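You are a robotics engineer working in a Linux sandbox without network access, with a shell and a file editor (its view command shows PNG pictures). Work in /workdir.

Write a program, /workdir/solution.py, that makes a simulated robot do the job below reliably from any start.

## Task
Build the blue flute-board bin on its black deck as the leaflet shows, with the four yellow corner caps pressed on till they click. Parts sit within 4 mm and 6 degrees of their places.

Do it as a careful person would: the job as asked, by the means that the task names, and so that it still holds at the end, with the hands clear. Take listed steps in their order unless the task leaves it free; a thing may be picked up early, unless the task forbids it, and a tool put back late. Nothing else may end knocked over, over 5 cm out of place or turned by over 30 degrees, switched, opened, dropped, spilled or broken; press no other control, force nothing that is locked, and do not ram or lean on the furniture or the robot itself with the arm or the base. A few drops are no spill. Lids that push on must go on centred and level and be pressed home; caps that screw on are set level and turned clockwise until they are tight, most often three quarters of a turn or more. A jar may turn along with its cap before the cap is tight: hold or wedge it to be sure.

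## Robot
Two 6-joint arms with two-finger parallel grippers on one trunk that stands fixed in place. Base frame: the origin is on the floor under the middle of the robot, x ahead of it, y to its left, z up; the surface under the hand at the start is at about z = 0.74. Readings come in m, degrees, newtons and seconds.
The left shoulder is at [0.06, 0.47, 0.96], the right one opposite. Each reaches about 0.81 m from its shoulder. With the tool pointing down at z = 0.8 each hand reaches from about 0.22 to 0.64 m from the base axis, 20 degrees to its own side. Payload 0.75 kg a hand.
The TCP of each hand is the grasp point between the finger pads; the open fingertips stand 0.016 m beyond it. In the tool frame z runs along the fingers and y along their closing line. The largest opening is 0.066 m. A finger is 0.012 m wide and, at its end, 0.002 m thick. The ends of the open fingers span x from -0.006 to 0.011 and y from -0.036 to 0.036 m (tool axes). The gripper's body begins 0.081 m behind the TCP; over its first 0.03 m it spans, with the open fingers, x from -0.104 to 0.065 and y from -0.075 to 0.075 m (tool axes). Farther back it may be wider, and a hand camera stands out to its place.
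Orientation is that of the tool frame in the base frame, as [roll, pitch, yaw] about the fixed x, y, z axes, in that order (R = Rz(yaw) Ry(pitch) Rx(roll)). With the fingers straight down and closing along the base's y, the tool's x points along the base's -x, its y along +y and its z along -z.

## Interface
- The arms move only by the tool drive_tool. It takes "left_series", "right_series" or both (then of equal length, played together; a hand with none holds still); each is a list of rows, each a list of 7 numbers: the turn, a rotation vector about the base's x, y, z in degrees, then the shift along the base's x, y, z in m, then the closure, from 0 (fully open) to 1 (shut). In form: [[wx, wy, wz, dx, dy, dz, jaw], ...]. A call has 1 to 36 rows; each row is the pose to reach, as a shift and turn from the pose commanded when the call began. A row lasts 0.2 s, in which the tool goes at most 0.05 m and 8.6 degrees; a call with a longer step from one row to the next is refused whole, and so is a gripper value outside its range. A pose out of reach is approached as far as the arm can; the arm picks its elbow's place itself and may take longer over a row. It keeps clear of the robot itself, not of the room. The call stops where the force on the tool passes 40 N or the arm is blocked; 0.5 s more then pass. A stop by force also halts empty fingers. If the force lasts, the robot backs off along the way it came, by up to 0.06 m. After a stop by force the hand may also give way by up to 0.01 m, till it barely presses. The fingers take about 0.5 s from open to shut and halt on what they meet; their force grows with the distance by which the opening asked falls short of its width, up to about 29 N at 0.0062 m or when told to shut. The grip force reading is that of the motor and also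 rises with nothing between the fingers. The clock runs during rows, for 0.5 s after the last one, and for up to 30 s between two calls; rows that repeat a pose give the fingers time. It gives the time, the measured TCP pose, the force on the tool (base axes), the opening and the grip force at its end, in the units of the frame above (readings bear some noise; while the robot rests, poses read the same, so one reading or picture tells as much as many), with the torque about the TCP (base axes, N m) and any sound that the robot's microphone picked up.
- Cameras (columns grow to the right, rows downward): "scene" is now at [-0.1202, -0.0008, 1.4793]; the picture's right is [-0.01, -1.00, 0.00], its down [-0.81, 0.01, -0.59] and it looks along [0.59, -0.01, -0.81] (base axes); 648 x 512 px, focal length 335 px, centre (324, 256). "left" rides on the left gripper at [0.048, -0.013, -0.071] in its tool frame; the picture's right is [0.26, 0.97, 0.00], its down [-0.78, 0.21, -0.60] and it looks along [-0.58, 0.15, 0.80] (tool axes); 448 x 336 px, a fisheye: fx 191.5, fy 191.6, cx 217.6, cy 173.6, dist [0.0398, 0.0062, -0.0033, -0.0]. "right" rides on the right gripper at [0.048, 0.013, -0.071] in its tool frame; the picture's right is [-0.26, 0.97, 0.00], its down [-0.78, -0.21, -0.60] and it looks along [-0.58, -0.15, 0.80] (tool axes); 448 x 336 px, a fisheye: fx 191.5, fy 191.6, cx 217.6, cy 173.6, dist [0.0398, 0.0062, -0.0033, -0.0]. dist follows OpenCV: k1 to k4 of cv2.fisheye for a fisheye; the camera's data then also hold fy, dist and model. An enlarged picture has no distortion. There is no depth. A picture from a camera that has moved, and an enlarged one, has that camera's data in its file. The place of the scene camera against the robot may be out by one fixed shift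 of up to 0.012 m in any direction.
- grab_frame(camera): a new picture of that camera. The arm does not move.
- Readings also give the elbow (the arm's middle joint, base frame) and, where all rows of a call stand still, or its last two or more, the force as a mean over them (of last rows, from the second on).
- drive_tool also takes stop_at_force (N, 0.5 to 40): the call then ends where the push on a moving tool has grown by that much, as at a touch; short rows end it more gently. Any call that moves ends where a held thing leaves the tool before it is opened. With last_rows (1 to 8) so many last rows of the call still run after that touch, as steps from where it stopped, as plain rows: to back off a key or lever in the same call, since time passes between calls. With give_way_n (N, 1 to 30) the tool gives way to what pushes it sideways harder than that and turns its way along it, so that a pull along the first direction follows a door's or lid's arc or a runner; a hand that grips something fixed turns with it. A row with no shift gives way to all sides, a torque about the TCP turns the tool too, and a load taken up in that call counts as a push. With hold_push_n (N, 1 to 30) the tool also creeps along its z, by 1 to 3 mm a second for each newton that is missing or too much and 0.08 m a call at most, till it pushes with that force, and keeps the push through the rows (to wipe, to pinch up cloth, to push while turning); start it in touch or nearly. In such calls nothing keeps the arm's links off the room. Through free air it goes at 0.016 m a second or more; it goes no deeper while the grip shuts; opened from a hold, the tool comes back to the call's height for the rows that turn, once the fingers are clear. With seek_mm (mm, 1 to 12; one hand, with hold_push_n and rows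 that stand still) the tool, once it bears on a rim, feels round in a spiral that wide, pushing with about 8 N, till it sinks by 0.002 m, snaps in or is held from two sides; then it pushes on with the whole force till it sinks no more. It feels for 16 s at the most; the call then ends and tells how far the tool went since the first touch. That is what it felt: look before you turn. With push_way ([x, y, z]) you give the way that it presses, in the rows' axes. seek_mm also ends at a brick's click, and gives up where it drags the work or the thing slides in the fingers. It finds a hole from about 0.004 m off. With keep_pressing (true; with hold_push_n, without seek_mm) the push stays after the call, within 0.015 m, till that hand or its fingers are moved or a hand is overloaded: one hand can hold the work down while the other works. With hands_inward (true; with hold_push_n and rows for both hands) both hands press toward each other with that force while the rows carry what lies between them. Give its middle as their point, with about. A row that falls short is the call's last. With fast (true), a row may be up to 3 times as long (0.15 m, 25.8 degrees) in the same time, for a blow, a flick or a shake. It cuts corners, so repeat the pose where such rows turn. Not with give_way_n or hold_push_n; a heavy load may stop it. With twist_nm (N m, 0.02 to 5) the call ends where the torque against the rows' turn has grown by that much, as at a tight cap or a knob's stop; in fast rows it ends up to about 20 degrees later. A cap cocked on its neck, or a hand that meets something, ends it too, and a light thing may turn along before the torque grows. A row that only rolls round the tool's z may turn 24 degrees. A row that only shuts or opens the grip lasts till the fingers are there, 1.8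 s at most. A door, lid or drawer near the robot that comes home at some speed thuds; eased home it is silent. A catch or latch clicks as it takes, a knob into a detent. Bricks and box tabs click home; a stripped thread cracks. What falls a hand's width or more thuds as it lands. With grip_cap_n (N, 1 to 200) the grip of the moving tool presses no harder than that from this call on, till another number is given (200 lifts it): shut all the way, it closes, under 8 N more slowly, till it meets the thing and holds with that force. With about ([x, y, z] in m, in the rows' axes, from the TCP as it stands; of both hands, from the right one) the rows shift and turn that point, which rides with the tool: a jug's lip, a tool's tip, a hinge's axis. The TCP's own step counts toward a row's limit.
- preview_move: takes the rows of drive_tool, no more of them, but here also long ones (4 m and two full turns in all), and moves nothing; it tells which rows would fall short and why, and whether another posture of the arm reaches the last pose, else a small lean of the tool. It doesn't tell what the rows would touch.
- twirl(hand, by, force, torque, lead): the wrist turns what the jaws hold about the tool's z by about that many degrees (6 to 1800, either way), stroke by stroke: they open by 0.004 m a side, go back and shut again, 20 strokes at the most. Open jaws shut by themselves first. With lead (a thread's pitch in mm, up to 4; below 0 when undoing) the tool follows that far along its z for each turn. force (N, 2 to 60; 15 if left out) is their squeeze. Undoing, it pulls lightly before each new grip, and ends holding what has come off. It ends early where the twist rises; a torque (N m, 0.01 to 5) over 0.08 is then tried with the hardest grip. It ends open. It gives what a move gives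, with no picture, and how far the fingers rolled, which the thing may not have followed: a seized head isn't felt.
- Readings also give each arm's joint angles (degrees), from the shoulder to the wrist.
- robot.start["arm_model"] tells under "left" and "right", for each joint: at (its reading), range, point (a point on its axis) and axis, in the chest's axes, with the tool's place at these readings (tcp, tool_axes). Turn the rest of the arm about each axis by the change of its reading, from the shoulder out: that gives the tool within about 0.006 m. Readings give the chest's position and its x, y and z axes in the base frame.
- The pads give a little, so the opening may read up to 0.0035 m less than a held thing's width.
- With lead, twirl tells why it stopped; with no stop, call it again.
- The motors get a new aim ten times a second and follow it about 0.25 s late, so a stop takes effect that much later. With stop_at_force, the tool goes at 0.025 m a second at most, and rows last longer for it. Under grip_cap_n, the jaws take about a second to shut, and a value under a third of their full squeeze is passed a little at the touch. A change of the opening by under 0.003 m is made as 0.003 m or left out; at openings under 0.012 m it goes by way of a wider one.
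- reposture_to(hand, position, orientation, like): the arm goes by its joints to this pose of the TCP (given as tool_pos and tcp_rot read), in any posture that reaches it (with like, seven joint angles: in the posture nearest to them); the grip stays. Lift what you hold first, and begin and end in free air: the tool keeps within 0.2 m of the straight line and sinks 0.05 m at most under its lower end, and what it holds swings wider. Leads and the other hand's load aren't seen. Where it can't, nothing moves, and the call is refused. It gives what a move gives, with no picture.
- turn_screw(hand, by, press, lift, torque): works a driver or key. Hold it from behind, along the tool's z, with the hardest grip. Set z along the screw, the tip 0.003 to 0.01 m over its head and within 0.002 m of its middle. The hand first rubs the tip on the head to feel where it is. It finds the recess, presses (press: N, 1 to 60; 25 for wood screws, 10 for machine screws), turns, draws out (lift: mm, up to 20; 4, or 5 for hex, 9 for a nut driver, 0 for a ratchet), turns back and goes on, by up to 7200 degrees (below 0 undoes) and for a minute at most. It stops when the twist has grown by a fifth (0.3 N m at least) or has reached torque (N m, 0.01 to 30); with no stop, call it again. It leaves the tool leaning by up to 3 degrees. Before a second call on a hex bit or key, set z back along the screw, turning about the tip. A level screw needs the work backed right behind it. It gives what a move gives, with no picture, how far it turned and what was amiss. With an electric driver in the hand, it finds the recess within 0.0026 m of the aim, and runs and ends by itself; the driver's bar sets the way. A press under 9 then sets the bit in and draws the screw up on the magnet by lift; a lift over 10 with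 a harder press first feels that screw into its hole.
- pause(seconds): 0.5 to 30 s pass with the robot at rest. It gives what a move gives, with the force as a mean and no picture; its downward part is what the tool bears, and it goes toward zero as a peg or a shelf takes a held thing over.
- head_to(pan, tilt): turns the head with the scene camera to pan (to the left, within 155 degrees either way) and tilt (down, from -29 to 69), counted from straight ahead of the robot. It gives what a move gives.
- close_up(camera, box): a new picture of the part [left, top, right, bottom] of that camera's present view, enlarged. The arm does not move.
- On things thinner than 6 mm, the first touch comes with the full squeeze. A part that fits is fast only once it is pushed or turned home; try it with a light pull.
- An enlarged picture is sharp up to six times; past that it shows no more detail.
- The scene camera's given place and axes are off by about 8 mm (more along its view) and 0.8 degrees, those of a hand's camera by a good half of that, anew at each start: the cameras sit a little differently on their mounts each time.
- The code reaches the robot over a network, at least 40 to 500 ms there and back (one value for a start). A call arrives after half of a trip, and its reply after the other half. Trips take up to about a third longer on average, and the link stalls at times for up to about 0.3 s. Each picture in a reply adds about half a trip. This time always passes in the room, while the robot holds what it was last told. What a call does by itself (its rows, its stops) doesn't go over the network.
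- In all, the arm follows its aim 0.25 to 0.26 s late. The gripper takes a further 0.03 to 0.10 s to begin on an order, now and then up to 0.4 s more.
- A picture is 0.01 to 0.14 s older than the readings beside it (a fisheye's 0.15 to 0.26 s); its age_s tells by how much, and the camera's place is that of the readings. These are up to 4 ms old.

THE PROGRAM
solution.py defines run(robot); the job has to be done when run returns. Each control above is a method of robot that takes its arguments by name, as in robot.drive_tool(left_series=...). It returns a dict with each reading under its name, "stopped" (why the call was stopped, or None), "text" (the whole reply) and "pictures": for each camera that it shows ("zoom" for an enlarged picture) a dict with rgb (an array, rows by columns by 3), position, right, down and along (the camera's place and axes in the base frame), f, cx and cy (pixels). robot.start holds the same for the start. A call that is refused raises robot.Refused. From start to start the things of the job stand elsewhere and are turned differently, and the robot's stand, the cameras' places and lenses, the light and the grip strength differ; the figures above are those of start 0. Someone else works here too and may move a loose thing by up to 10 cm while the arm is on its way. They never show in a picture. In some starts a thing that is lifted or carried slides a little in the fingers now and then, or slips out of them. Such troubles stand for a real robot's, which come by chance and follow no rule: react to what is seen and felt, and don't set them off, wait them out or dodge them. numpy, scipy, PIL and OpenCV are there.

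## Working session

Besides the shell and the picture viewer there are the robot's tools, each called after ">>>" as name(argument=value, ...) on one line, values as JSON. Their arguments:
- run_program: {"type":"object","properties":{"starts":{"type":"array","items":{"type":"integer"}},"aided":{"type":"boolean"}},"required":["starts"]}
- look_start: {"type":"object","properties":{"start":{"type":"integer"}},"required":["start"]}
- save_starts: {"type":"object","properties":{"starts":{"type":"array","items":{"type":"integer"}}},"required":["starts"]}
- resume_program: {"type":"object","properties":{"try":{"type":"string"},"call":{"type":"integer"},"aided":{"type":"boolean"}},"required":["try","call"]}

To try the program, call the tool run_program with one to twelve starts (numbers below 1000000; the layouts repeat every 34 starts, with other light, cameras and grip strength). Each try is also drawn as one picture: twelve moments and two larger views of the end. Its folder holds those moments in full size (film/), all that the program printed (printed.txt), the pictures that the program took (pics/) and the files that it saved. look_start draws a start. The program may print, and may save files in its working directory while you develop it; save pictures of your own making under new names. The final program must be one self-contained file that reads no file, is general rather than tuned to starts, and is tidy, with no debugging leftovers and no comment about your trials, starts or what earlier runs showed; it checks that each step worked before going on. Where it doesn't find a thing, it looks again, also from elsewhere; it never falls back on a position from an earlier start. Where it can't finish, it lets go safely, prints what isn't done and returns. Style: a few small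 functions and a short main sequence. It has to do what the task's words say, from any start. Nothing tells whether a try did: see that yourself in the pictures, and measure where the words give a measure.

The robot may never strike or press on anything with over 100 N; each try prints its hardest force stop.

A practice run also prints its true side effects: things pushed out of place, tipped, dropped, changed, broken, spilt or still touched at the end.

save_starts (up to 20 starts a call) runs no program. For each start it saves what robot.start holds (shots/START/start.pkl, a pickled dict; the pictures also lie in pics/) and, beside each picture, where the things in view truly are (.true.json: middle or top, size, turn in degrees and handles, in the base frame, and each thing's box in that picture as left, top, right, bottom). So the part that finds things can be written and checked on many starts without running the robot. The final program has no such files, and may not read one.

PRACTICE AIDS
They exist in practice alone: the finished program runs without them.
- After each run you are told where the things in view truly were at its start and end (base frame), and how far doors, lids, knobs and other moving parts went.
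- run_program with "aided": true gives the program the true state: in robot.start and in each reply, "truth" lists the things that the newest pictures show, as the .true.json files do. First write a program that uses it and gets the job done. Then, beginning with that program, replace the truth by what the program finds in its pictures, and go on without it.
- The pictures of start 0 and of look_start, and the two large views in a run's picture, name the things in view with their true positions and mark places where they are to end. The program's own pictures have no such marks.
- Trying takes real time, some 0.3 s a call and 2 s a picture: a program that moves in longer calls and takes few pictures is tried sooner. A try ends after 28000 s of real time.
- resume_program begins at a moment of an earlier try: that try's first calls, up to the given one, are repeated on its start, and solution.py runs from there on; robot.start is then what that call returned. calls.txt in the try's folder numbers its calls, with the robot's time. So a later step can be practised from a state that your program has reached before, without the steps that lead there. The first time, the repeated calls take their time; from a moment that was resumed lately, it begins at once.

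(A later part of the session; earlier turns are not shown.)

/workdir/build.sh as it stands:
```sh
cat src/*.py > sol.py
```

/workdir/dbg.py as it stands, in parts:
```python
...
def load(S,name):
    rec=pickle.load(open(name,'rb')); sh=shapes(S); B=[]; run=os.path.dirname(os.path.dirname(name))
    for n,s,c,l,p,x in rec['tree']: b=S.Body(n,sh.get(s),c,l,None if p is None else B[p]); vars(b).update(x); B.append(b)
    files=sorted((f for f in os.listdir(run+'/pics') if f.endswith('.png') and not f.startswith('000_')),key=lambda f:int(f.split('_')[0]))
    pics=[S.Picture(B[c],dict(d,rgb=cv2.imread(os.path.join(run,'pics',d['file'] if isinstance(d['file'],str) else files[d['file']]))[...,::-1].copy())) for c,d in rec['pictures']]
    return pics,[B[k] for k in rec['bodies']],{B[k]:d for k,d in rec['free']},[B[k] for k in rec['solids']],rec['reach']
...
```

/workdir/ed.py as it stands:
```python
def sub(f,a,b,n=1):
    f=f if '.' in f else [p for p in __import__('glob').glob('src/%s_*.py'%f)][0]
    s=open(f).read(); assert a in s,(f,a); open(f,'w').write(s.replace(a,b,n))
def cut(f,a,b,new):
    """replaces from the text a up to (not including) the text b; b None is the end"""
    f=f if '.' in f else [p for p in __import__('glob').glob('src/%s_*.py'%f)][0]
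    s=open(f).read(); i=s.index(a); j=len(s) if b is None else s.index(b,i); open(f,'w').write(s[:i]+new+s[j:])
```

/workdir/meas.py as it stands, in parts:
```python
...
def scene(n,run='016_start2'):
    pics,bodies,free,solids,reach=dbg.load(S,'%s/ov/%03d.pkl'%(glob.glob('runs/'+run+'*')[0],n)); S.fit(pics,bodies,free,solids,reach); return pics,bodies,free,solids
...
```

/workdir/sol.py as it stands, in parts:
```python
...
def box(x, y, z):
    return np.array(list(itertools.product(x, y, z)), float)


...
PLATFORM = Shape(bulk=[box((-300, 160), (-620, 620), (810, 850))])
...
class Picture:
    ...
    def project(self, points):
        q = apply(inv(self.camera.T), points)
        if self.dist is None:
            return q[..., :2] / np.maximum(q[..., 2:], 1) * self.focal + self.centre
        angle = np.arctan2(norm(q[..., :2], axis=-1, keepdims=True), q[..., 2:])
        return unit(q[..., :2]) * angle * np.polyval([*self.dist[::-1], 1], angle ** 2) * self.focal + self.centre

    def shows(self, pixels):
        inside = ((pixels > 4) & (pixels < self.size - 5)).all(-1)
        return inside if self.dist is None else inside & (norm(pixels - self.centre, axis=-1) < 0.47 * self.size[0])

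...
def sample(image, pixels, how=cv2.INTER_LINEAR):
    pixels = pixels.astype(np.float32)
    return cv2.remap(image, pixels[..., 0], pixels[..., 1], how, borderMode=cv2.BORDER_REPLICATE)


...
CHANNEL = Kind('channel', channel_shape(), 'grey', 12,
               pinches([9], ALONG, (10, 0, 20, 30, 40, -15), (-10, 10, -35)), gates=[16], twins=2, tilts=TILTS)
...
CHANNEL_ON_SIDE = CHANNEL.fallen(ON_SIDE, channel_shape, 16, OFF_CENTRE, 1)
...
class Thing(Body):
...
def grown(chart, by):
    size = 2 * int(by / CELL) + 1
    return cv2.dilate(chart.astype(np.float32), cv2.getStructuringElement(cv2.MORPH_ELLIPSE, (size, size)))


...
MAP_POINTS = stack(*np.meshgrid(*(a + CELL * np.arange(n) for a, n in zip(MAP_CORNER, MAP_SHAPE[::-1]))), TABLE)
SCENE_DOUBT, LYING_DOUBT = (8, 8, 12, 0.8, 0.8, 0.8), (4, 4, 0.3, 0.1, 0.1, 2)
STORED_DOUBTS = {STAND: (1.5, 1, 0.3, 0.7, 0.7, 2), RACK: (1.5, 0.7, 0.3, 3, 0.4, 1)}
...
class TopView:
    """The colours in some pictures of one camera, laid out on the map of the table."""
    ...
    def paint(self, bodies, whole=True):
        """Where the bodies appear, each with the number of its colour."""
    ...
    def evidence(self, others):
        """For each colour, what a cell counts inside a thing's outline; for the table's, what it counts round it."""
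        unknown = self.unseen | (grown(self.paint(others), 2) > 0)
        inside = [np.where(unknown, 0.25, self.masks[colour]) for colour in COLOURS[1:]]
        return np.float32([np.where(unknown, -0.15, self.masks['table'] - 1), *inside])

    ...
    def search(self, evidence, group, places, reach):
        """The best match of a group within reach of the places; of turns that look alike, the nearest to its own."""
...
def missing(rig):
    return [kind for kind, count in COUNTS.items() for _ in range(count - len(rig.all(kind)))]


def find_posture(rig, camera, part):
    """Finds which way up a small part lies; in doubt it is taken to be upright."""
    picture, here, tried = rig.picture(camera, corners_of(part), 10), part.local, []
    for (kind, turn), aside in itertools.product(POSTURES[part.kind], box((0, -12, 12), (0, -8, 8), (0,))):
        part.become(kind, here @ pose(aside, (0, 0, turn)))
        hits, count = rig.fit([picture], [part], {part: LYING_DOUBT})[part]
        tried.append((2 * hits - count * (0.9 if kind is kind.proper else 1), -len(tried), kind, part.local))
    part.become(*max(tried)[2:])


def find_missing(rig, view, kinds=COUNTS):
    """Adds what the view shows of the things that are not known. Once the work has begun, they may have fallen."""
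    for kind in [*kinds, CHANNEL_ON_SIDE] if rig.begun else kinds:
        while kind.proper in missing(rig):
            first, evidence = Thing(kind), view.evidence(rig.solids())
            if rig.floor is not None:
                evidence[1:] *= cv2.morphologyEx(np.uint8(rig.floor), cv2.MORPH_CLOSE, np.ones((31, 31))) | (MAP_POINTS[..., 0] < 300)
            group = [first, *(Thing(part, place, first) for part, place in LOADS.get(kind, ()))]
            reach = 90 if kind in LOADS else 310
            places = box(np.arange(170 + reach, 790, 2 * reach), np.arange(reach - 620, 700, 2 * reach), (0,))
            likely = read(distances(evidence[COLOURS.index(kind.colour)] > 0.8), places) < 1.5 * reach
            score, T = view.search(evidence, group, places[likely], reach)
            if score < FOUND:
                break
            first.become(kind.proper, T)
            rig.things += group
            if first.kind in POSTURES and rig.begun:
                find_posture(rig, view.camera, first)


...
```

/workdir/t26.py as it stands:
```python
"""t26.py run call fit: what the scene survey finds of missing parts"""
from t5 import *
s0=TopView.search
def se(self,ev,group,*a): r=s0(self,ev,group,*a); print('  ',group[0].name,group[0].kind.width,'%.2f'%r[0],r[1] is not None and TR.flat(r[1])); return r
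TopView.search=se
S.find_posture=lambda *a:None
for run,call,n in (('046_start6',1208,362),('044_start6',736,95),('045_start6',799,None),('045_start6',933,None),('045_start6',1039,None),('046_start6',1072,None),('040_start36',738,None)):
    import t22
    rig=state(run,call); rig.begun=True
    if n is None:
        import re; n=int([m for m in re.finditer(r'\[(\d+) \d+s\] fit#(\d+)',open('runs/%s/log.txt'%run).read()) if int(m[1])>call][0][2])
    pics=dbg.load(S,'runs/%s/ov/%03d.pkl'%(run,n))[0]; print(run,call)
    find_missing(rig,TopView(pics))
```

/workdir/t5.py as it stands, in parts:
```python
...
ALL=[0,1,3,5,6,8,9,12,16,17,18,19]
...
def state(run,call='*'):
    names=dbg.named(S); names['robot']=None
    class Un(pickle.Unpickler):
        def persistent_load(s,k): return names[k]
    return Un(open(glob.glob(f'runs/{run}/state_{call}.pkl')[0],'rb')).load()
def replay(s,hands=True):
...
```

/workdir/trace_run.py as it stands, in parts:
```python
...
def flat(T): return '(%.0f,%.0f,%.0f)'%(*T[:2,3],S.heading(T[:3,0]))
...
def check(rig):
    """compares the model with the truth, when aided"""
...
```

View /workdir/v/m.png

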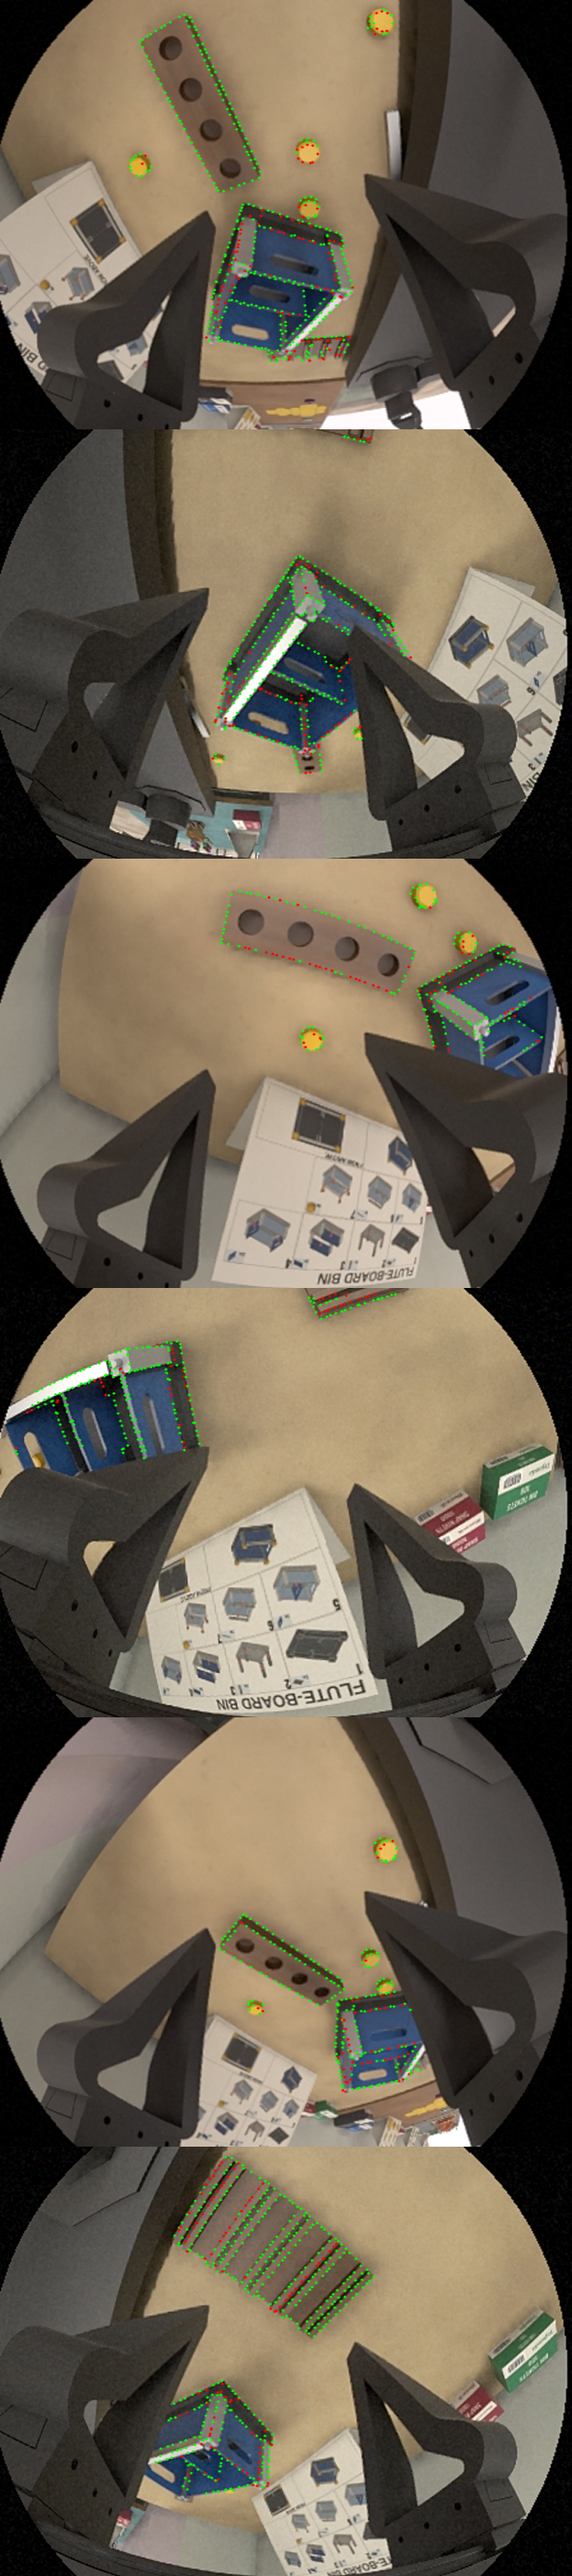

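```bash
cd /workdir; cat > t30.py <<'EOF'
from t5 import *
rig=state('047_start6',1210)
ims=[]
for n in (268,272):
    pics,bodies,free,solids,_=dbg.load(S,'runs/047_start6/ov/%03d.pkl'%n); v=TopView(pics); ev=v.evidence(solids)
    px=pics[0].project(MAP_POINTS); rgb=sample(pics[0].rgb,px)*pics[0].shows(px)[...,None]
    c=(slice(170,440),slice(0,150))
    ims+=[rgb[c][...,::-1]]+[np.repeat(np.uint8(255*a[c])[...,None],3,2) for a in (ev[0]+1,ev[2])]
    for kind in (CHANNEL,CHANNEL_ON_SIDE):
        s,T=v.search(ev,[Thing(kind)],[(200,-117,0)],100); print(n,kind.width,round(s,2),TR.flat(T))
cv2.imwrite('v/m.png',cv2.resize(np.hstack(ims).astype(np.uint8),None,fx=2,fy=2))
EOF
python t30.py; grep -h TROUBLE runs/0{29,31,34,39,40}_*/log.txt | sed 's/.*TROUBLE//' | cut -c1-60 | sort | uniq -c | sort -rn
```

```text
268 12 0.15 (183,-130,-80)
268 16 0.23 (179,-128,100)
272 12 0.17 (324,-191,-26)
272 16 0.18 (324,-195,154)
     14  the right arm is held up
     10  the channel is not where it was
      7  the post is not where it was
      7  no channel can be taken
      6  the short wall is not where it was
      5  the post does not enter its seat
      5  the divider does not go home
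      5  no short wall can be taken
      5  no cap can be taken
      4  no post can be taken
      3  the channel does not enter its seat
      2  the right arm has stopped: stopped in row 2 (right hand): t
      2  the left arm is held up
      2  the divider does not enter its seat
      2  the channel stands off its seat
      1  the short wall is not between the fingers
      1  the right arm has stopped: stopped in row 4 (right hand): t
      1  the right arm has stopped: stopped in row 3 (right hand): t
      1  the divider stands off its seat
      1  the channel does not go home
      1  the cap is not where it was
```

View /workdir/v/m.png

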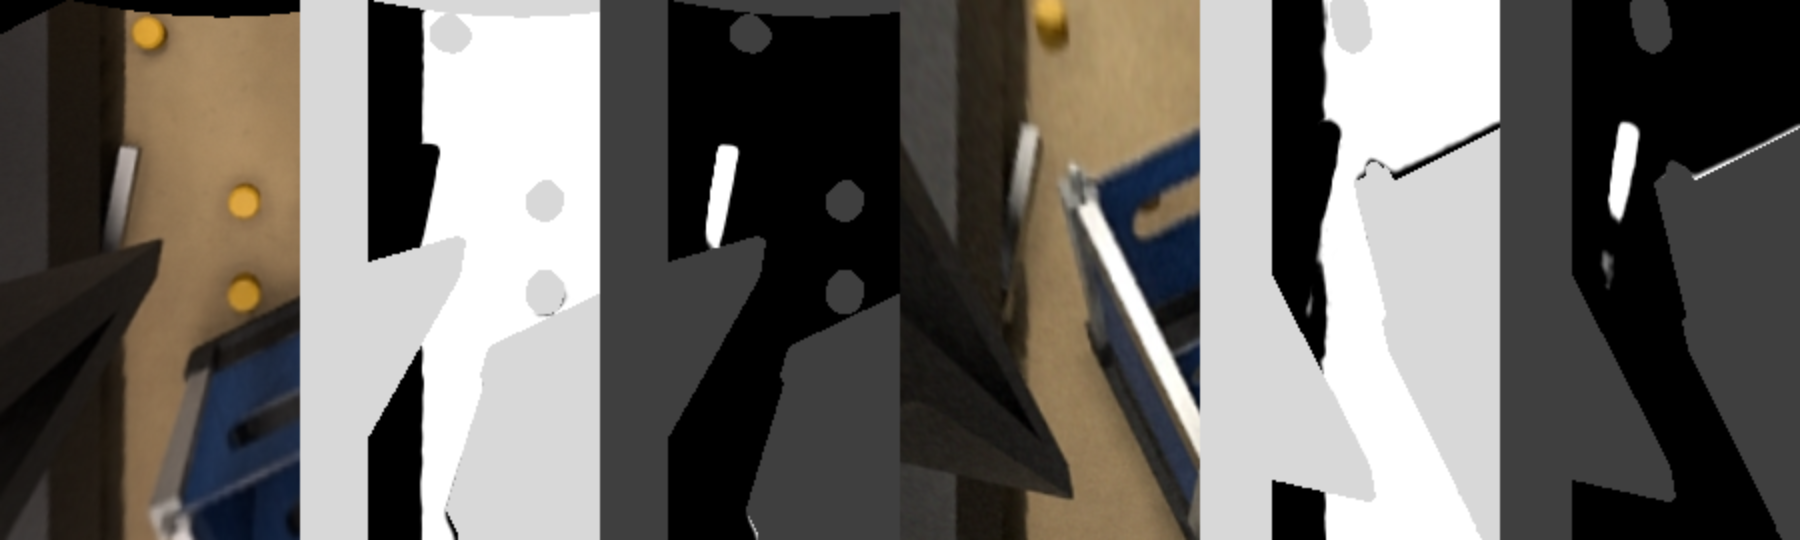

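```bash
cd /workdir; python - <<'EOF'
from ed import *
sub('f',"""        return np.float32([np.where(unknown, -0.15, self.masks['table'] - 1), *inside])""",
"""        return np.float32([np.where(unknown | NEAR_EDGE, -0.15, self.masks['table'] - 1), *inside])""")
sub('f',"SCENE_DOUBT, LYING_DOUBT =","NEAR_EDGE = abs(MAP_POINTS[..., 0] - 180) < 30  # lies in the shadow of the robot's platform\nSCENE_DOUBT, LYING_DOUBT =")
sub('f',"np.ones((31, 31))) | (MAP_POINTS[..., 0] < 300)","np.ones((31, 31))) | NEAR_EDGE")
EOF
grep -n "NEAR_EDGE" src/*.py; sh build.sh; python t30.py; python t26.py | head -8;  python t5.py 2>&1 | cut -c1-200 | tail -30
```

```text
src/f_survey.py:7:NEAR_EDGE = abs(MAP_POINTS[..., 0] - 180) < 30  # lies in the shadow of the robot's platform
src/f_survey.py:41:        return np.float32([np.where(unknown | NEAR_EDGE, -0.15, self.masks['table'] - 1), *inside])
src/f_survey.py:107:                evidence[1:] *= cv2.morphologyEx(np.uint8(rig.floor), cv2.MORPH_CLOSE, np.ones((31, 31))) | NEAR_EDGE
268 12 0.44 (181,-130,-80)
268 16 0.46 (177,-128,-81)
272 12 0.33 (198,-212,-78)
272 16 0.34 (194,-220,100)
046_start6 1208
   channel 12 0.34 (602,-31,89)
   channel 16 0.42 (607,-31,-90)
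044_start6 736
   channel 12 0.15 (212,122,-90)
   channel 16 0.16 (322,358,-4)
045_start6 799
   channel 12 0.48 (282,-14,-3)
0 12s [] platform 14 margins [0.08 0.07 0.07 0.12] ra0.77 de0.94 st0.79 ca0.84 ca0.81 ca0.82 ca0.65 ch0.81 ch0.75
      false ['ca0.00', 'ch0.20']
1 12s ['cap'] platform 1 margins [0.07 0.07 0.07 0.07] ra0.80 de0.93 st0.84 ca0.83 ca0.79 ca0.78 ca0.22 ch0.78 ch0.72 ca0.22 ca0.55
      false ['ca0.00', 'ch0.16']
3 12s [] platform 14 margins [0.07 0.06 0.07 0.07] ra0.78 de0.93 st0.82 ca0.85 ca0.83 ca0.79 ca0.80 ch0.74 ch0.69
      false ['ca0.00', 'ch0.16']
5 13s [] platform 25 margins [0.06 0.06 0.09 0.07] ra0.74 de0.94 st0.83 ca0.84 ca0.82 ca0.82 ca0.82 ch0.78 ch0.73
      false ['ca0.00', 'ch0.15']
6 19s ['cap', 'cap', 'channel', 'channel'] platform 11 margins [0.07 0.07 0.07 0.06] ra0.68 de0.89 st0.82 ca0.84 ca0.80 ca0.22 ch0.20 ca0.22 ch0.20 ca0.41 ca0.00 ch0.52 ch0.17 ca0.31 ch0.14 ca0.00 ch0
      DIFFERS ['channel(244,-141,-84) e[42.0, 127.0, 0.0] a83 tilt0', 'cap(304,-63,-169) e[1.0, -89.0, -0.0] a0 tilt0']
      false ['ca0.22', 'ch0.16']
8 11s [] platform 4 margins [0.07 0.07 0.07 0.07] ra0.76 de0.94 st0.85 ca0.83 ca0.82 ca0.82 ca0.83 ch0.84 ch0.77
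      false ['ca0.00', 'ch0.15']
9 12s [] platform 11 margins [0.07 0.07 0.07 0.11] ra0.76 de0.92 st0.85 ca0.83 ca0.79 ca0.81 ca0.76 ch0.81 ch0.72
      false ['ca0.00', 'ch0.14']
12 12s [] platform 25 margins [0.07 0.07 0.06 0.07] ra0.77 de0.90 st0.80 ca0.84 ca0.82 ca0.82 ca0.22 ch0.79 ch0.58 ca0.82
      false ['ca0.00', 'ch0.20']
16 12s [] platform 25 margins [0.06 0.07 0.07 0.07] ra0.79 de0.91 st0.78 ca0.83 ca0.81 ca0.82 ca0.66 ch0.79 ch0.77
      false ['ca0.00', 'ch0.00']
17 10s [] platform 16 margins [0.06 0.07 0.07 0.07] ra0.78 de0.92 st0.81 ca0.85 ca0.85 ca0.84 ca0.72 ch0.82 ch0.57
      false ['ca0.00', 'ch0.18']
18 16s ['cap'] platform 25 margins [0.07 0.07 0.07 0.07] ra0.67 de0.86 st0.72 ca0.84 ca0.81 ca0.84 ca0.37 ch0.80 ch0.74 ca0.37 ca0.24 ca0.24 ca0.68
      false ['ca0.00', 'ch0.16']
19 14s ['channel'] platform 25 margins [0.06 0.07 0.06 0.06] ra0.79 de0.91 st0.79 ca0.86 ca0.83 ca0.84 ca0.78 ch0.72 ch0.38 ch0.38 ch0.83
      DIFFERS ['channel(329,-200,101) e[153.0, -49.0, 0.0] a-2 tilt0']
      false ['ca0.00', 'ch0.38']
```

```bash
cd /workdir; python - <<'EOF'
from ed import *
cut('f',"            if rig.floor is not None:\n                evidence[1:]","            group = [first","            evidence[1:] *= ground(rig)\n")
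sub('f',"def find_posture(",'''def ground(rig):
    """Where things may lie: not under the robot's platform, nor on the leaflet or whatever else stands at the back."""
    back = (MAP_POINTS[..., 0] > 550) & (rig.floor is not None and grown(rig.floor, 2) == 0)
    return (MAP_POINTS[..., 0] > 150) & ~back


def find_posture(''')
sub('f',"""    back = (MAP_POINTS[..., 0] > 550) & (rig.floor is not None and grown(rig.floor, 2) == 0)
    return (MAP_POINTS[..., 0] > 150) & ~back
""","""    top = rig.floor is None or cv2.morphologyEx(np.uint8(rig.floor), cv2.MORPH_CLOSE, np.ones((31, 31))) > 0
    return (MAP_POINTS[..., 0] > 150) & (top | (MAP_POINTS[..., 0] < 550))
""")
sub('f',"""        return np.float32([np.where(unknown | NEAR_EDGE, -0.15, self.masks['table'] - 1), *inside])""",
"""        shaded = MAP_POINTS[..., 0] < 200  # by the robot's platform
        return np.float32([np.where(unknown | shaded, -0.15, self.masks['table'] - 1), *inside])""")
sub('f',"NEAR_EDGE = abs(MAP_POINTS[..., 0] - 180) < 30  # lies in the shadow of the robot's platform\n","")
EOF
sh build.sh; python t30.py; python t5.py 2>&1 | cut -c1-200 | tail -30
```

```text
268 12 0.45 (181,-130,-80)
268 16 0.47 (177,-128,-80)
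272 12 0.35 (196,-212,-81)
272 16 0.36 (194,-222,99)
0 11s [] platform 14 margins [0.08 0.07 0.07 0.12] ra0.77 de0.94 st0.79 ca0.84 ca0.81 ca0.82 ca0.69 ch0.81 ch0.75
      false ['ca0.00', 'ch0.37']
1 12s ['cap'] platform 1 margins [0.07 0.07 0.07 0.07] ra0.80 de0.93 st0.84 ca0.83 ca0.79 ca0.78 ca0.22 ch0.78 ch0.72 ca0.22 ca0.56
      false ['ca0.00', 'ch0.28']
3 11s [] platform 14 margins [0.07 0.06 0.07 0.07] ra0.78 de0.93 st0.82 ca0.85 ca0.83 ca0.79 ca0.80 ch0.74 ch0.69
      false ['ca0.00', 'ch0.16']
5 11s [] platform 25 margins [0.06 0.06 0.09 0.07] ra0.74 de0.94 st0.83 ca0.84 ca0.82 ca0.82 ca0.82 ch0.78 ch0.73
      false ['ca0.00', 'ch0.20']
6 13s ['cap'] platform 11 margins [0.07 0.07 0.07 0.06] ra0.68 de0.89 st0.82 ca0.84 ca0.80 ca0.80 ca0.22 ch0.81 ch0.70 ca0.22 ca0.76
      false ['ca0.00', 'ch0.19']
8 10s [] platform 4 margins [0.07 0.07 0.07 0.07] ra0.76 de0.94 st0.85 ca0.83 ca0.82 ca0.82 ca0.83 ch0.84 ch0.77
      false ['ca0.00', 'ch0.21']
9 12s [] platform 11 margins [0.07 0.07 0.07 0.11] ra0.76 de0.92 st0.85 ca0.83 ca0.79 ca0.81 ca0.76 ch0.81 ch0.72
      false ['ca0.00', 'ch0.16']
12 11s [] platform 25 margins [0.07 0.07 0.06 0.07] ra0.77 de0.90 st0.80 ca0.84 ca0.82 ca0.82 ca0.82 ch0.74 ch0.79
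      false ['ca0.00', 'ch0.20']
16 12s [] platform 25 margins [0.06 0.07 0.07 0.07] ra0.79 de0.91 st0.78 ca0.83 ca0.81 ca0.82 ca0.66 ch0.79 ch0.77
      false ['ca0.00', 'ch0.29']
17 10s [] platform 16 margins [0.06 0.07 0.07 0.07] ra0.78 de0.92 st0.81 ca0.85 ca0.85 ca0.84 ca0.74 ch0.82 ch0.57
      false ['ca0.00', 'ch0.19']
18 16s ['cap'] platform 25 margins [0.07 0.07 0.07 0.07] ra0.67 de0.86 st0.72 ca0.84 ca0.81 ca0.84 ca0.37 ch0.80 ch0.74 ca0.37 ca0.24 ca0.24 ca0.68
      false ['ca0.00', 'ch0.15']
19 12s [] platform 25 margins [0.06 0.07 0.06 0.06] ra0.79 de0.91 st0.79 ca0.86 ca0.83 ca0.84 ca0.78 ch0.72 ch0.70
      false ['ca0.00', 'ch0.20']
```

```bash
cd /workdir; tail -12 t5.py; python - <<'EOF'
from t5 import *
for s in (0,16,1):
    rig,_=replay(s); v=TopView(rig.shown[:3]); ev=v.evidence(rig.solids()); ev[1:]*=ground(rig)
    places=box(np.arange(480,790,620),np.arange(-310,700,620),(0,))
    for k in (CHANNEL,CHANNEL_ON_SIDE):
        sc,T=v.search(ev,[Thing(k)],places,310); print(s,k.width,round(sc,2),TR.flat(T),rig.platform.local[0,3].round())
EOF
```

```text
if __name__=='__main__':
    TR.log=lambda *a:print('   ',*a)
    g0=S.groove_darkness; D=[]
    def g(*a): D.append(g0(*a)); return D[-1]
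    S.groove_darkness=g
    s0=TopView.search; SC=[]
    def se(self,ev,group,*a): r=s0(self,ev,group,*a); SC.extend(['%s%.2f'%(group[0].name[:2],r[0])]*int(a[-1]!=130)); return r
    TopView.search=se
    for s in list(map(int,sys.argv[1:])) or ALL:
        t=time.time(); SC.clear(); rig,first=replay(s); d=np.array(D[-16:]).reshape(4,4); p=np.sort(np.array(D[-32:]).reshape(4,4,2).sum(2).T,1)
        print(s,'%.0fs'%(time.time()-t),first,'platform %.0f'%rig.platform.local[0,3],'margins',(p[:,3]-p[:,2]).round(2),' '.join(SC)); TR.check(rig)
        SC.clear(); c=dict(COUNTS); COUNTS[CAP]+=1; COUNTS[CHANNEL]+=1; find_missing(rig,TopView(rig.shown[:3])); COUNTS.update(c); print('      false',SC)
0 12 0.37 (222,-437,-89) 14.0
0 16 0.4 (440,-548,-179) 14.0
16 12 0.29 (244,-107,-90) 25.0
16 16 0.37 (448,-515,-180) 25.0
1 12 0.28 (444,-606,0) 1.0
1 16 0.41 (448,-612,-180) 1.0
```

```bash
cd /workdir; python - <<'EOF'
from ed import *
cut('f',"def ground(rig):","def find_posture(",'''def ground(rig):
    """Where small things may lie: not beside the table, under the robot's platform or on what stands at the back."""
    middle = (abs(MAP_POINTS[..., 0] - 350) < 200) & (rig.floor.mean(1, keepdims=True) > 0.1)
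    return middle | cv2.morphologyEx(np.uint8(rig.floor), cv2.MORPH_CLOSE, np.ones((31, 31)))


''')
sub('f',"            evidence[1:] *= ground(rig)\n","            evidence[1:] *= ground(rig) if kind.holds else 1\n")
sub('f',"""        unknown = self.unseen | (grown(self.paint(others), 2) > 0)
""","""        platform = self.paint([body for body in others if body.shape is PLATFORM])
        unknown = self.unseen | (grown(self.paint(others), 2) + grown(platform, 8) > 0)
""")
EOF
sh build.sh;  python - <<'EOF'
from t5 import *
for s in ALL:
    rig,first=replay(s); v=TopView(rig.shown[:3]); ev=v.evidence(rig.solids()); ev[1:]*=ground(rig)
    places=box(np.arange(480,790,620),np.arange(-310,700,620),(0,))
    print(s,first,[k.name for k in missing(rig)],end=' ')
    for k in (CHANNEL,CHANNEL_ON_SIDE):
        sc,T=v.search(ev,[Thing(k)],places,310); print(k.width,round(sc,2),TR.flat(T),end=' ')
    print(); TR.log=print; TR.check(rig)
EOF
python t30.py
```

```text
0 [] [] 12 0.2 (655,-110,-7) 16 0.23 (659,-114,-4) 
1 ['cap'] [] 12 0.16 (205,-449,-90) 16 0.19 (288,-335,-97) 
3 [] [] 12 0.16 (218,76,-90) 16 0.18 (501,-337,-96) 
5 [] [] 12 0.2 (244,-122,-90) 16 0.36 (248,270,-90) 
6 ['cap'] [] 12 0.18 (294,-27,-2) 16 0.21 (296,-27,179) 
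  DIFFERS ['channel(285,-16,-2) e[7.0, -0.0, 0.0] a-0 tilt0']
8 [] [] 12 0.16 (246,-228,-91) 16 0.21 (490,-103,-174) 
9 [] [] 12 0.15 (315,-314,-83) 16 0.18 (326,-321,97) 
12 [] [] 12 0.2 (376,-86,7) 16 0.22 (377,-86,-175) 
16 [] [] 12 0.16 (330,88,-58) 16 0.21 (254,333,-92) 
17 [] [] 12 0.18 (320,-10,19) 16 0.21 (322,-10,19) 
18 ['cap'] [] 12 0.23 (244,-169,-90) 16 0.3 (246,-171,-90) 
19 [] [] 12 0.35 (246,-99,-90) 16 0.45 (248,-63,-90) 
268 12 0.45 (181,-130,-80)
268 16 0.47 (177,-128,-80)
272 12 0.35 (196,-212,-81)
272 16 0.36 (194,-222,99)
```

```bash
cd /workdir; python - <<'EOF'
from t5 import *
rows=[]
for run in sorted(glob.glob('runs/0[34][0-9]_*'))+sorted(glob.glob('runs/029*')):
    fs=sorted(glob.glob(run+'/state_*.pkl'),key=lambda f:int(f.split('_')[-1][:-4]))
    if len(fs)<3: continue
    try: rig=state(run[5:],fs[1].split('_')[-1][:-4])
    except Exception as e: continue
    front=MAP_POINTS[0,int(np.median(rig.floor[200:-200].argmax(1))),0]; e=rig.scene.T[:3,3]
    k=int(run.split('start')[1])
    if k in [r[0] for r in rows]: continue
    rows.append((k,front,*e.round(),round(e[0]+(front-e[0])*(e[2]-831)/(e[2]-740)),rig.left.shoulder.round().tolist()))
for r in sorted(rows): print(r)
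EOF
```

```text
(0, np.float64(226.0), np.float64(-112.0), np.float64(-8.0), np.float64(1482.0), 184, [60.0, 470.0, 960.0])
(2, np.float64(230.0), np.float64(-109.0), np.float64(-16.0), np.float64(1480.0), 188, [60.0, 470.0, 960.0])
(3, np.float64(226.0), np.float64(-112.0), np.float64(0.0), np.float64(1479.0), 184, [60.0, 470.0, 960.0])
(4, np.float64(228.0), np.float64(-129.0), np.float64(-0.0), np.float64(1494.0), 185, [60.0, 470.0, 960.0])
(5, np.float64(300.0), np.float64(-110.0), np.float64(28.0), np.float64(1485.0), 250, [60.0, 470.0, 960.0])
(6, np.float64(224.0), np.float64(-124.0), np.float64(15.0), np.float64(1468.0), 180, [60.0, 470.0, 960.0])
(7, np.float64(222.0), np.float64(-148.0), np.float64(-2.0), np.float64(1483.0), 177, [60.0, 470.0, 960.0])
(8, np.float64(214.0), np.float64(-114.0), np.float64(12.0), np.float64(1494.0), 174, [60.0, 470.0, 960.0])
(9, np.float64(224.0), np.float64(-110.0), np.float64(-3.0), np.float64(1495.0), 184, [60.0, 470.0, 960.0])
(12, np.float64(272.0), np.float64(-137.0), np.float64(18.0), np.float64(1478.0), 222, [60.0, 470.0, 960.0])
(15, np.float64(278.0), np.float64(-117.0), np.float64(26.0), np.float64(1504.0), 231, [60.0, 470.0, 960.0])
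(17, np.float64(228.0), np.float64(-118.0), np.float64(11.0), np.float64(1492.0), 186, [60.0, 470.0, 960.0])
(35, np.float64(230.0), np.float64(-139.0), np.float64(9.0), np.float64(1454.0), 183, [60.0, 470.0, 960.0])
(36, np.float64(232.0), np.float64(-102.0), np.float64(4.0), np.float64(1490.0), 191, [60.0, 470.0, 960.0])
(37, np.float64(216.0), np.float64(-113.0), np.float64(0.0), np.float64(1492.0), 176, [60.0, 470.0, 960.0])
(39, np.float64(268.0), np.float64(-136.0), np.float64(-1.0), np.float64(1489.0), 219, [60.0, 470.0, 960.0])
(44, np.float64(240.0), np.float64(-116.0), np.float64(6.0), np.float64(1501.0), 197, [60.0, 470.0, 960.0])
(45, np.float64(206.0), np.float64(-133.0), np.float64(8.0), np.float64(1481.0), 164, [60.0, 470.0, 960.0])
(47, np.float64(230.0), np.float64(-124.0), np.float64(3.0), np.float64(1489.0), 187, [60.0, 470.0, 960.0])
(48, np.float64(236.0), np.float64(-128.0), np.float64(-4.0), np.float64(1481.0), 191, [60.0, 470.0, 960.0])
(50, np.float64(270.0), np.float64(-118.0), np.float64(25.0), np.float64(1478.0), 222, [60.0, 470.0, 960.0])
(52, np.float64(272.0), np.float64(-117.0), np.float64(8.0), np.float64(1494.0), 225, [60.0, 470.0, 960.0])
(53, np.float64(294.0), np.float64(-106.0), np.float64(17.0), np.float64(1477.0), 245, [60.0, 470.0, 960.0])
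```

```bash
cd /workdir && ls && ls v | head -50 && cat v/STOP; cat build.sh res.sh; wc -l src/*.py; cat solution.py
```

```text
__pycache__
an1.py
an2.py
an3.py
an4.py
an5.py
an6.py
an7.py
bench.py
build.sh
cal1.py
cal2.py
cal3.py
collect.py
dbg.py
dev.py
dimfit.py
e1.py
ed.py
ex1.py
ex2.py
exp1.py
kin0.py
lay.py
lg.sh
meas.py
mont.py
off.py
ov.py
pics
plot.py
rackfit.py
res.sh
res2.sh
runs
sh1.py
shk.py
shots
sl.py
sl2.py
sol.py
solution.py
src
st.py
standfit.py
start0
t1.py
t10.py
t11.py
t12.py
t13.py
t14.py
t15.py
t16.py
t17.py
t18.py
t19.py
t2.py
t20.py
t21.py
t22.py
t23.py
t24.py
t25.py
t26.py
t27.py
t28.py
t29.py
t3.py
t30.py
t4.py
t5.py
t6.py
t7.py
t8.py
t9.py
topview.py
trace_run.py
v
vis0.py
xp.py
STOP
Ts.pkl
a.png
a.txt
an1.npy
b.png
b.txt
b_0.py
b_1.py
b_2.py
b_3.py
b_prev.py
bench_runs.txt
m.png
m1.png
o1.txt
o2.txt
ref
ref0
rig0.pkl
rig1.pkl
rig12.pkl
rig16.pkl
rig17.pkl
rig18.pkl
rig19.pkl
rig3.pkl
rig5.pkl
rig6.pkl
rig8.pkl
rig9.pkl
sol_024.py
sol_new.py
src_017
src_034
src_040
t3_new.txt
t3_old.txt
6
cat src/*.py > sol.py
#!/bin/sh
if [ -n "$1" ]; then printf "import sys\nsys.path.insert(0,'/workdir')\nimport trace_run\ndef run(robot): trace_run.run(robot,resume=('$1',$2))\n" > solution.py
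else printf "import sys\nsys.path.insert(0,'/workdir')\nfrom trace_run import run\n" > solution.py; fi
  213 src/a_geometry.py
  209 src/b_vision.py
  250 src/c_arms.py
   82 src/d_parts.py
   36 src/e_maps.py
  187 src/f_survey.py
  223 src/g_planning.py
  288 src/h_handling.py
   94 src/i_main.py
 1582 total
import sys
sys.path.insert(0,'/workdir')
import trace_run
def run(robot): trace_run.run(robot,resume=('045_start6',1039))
```

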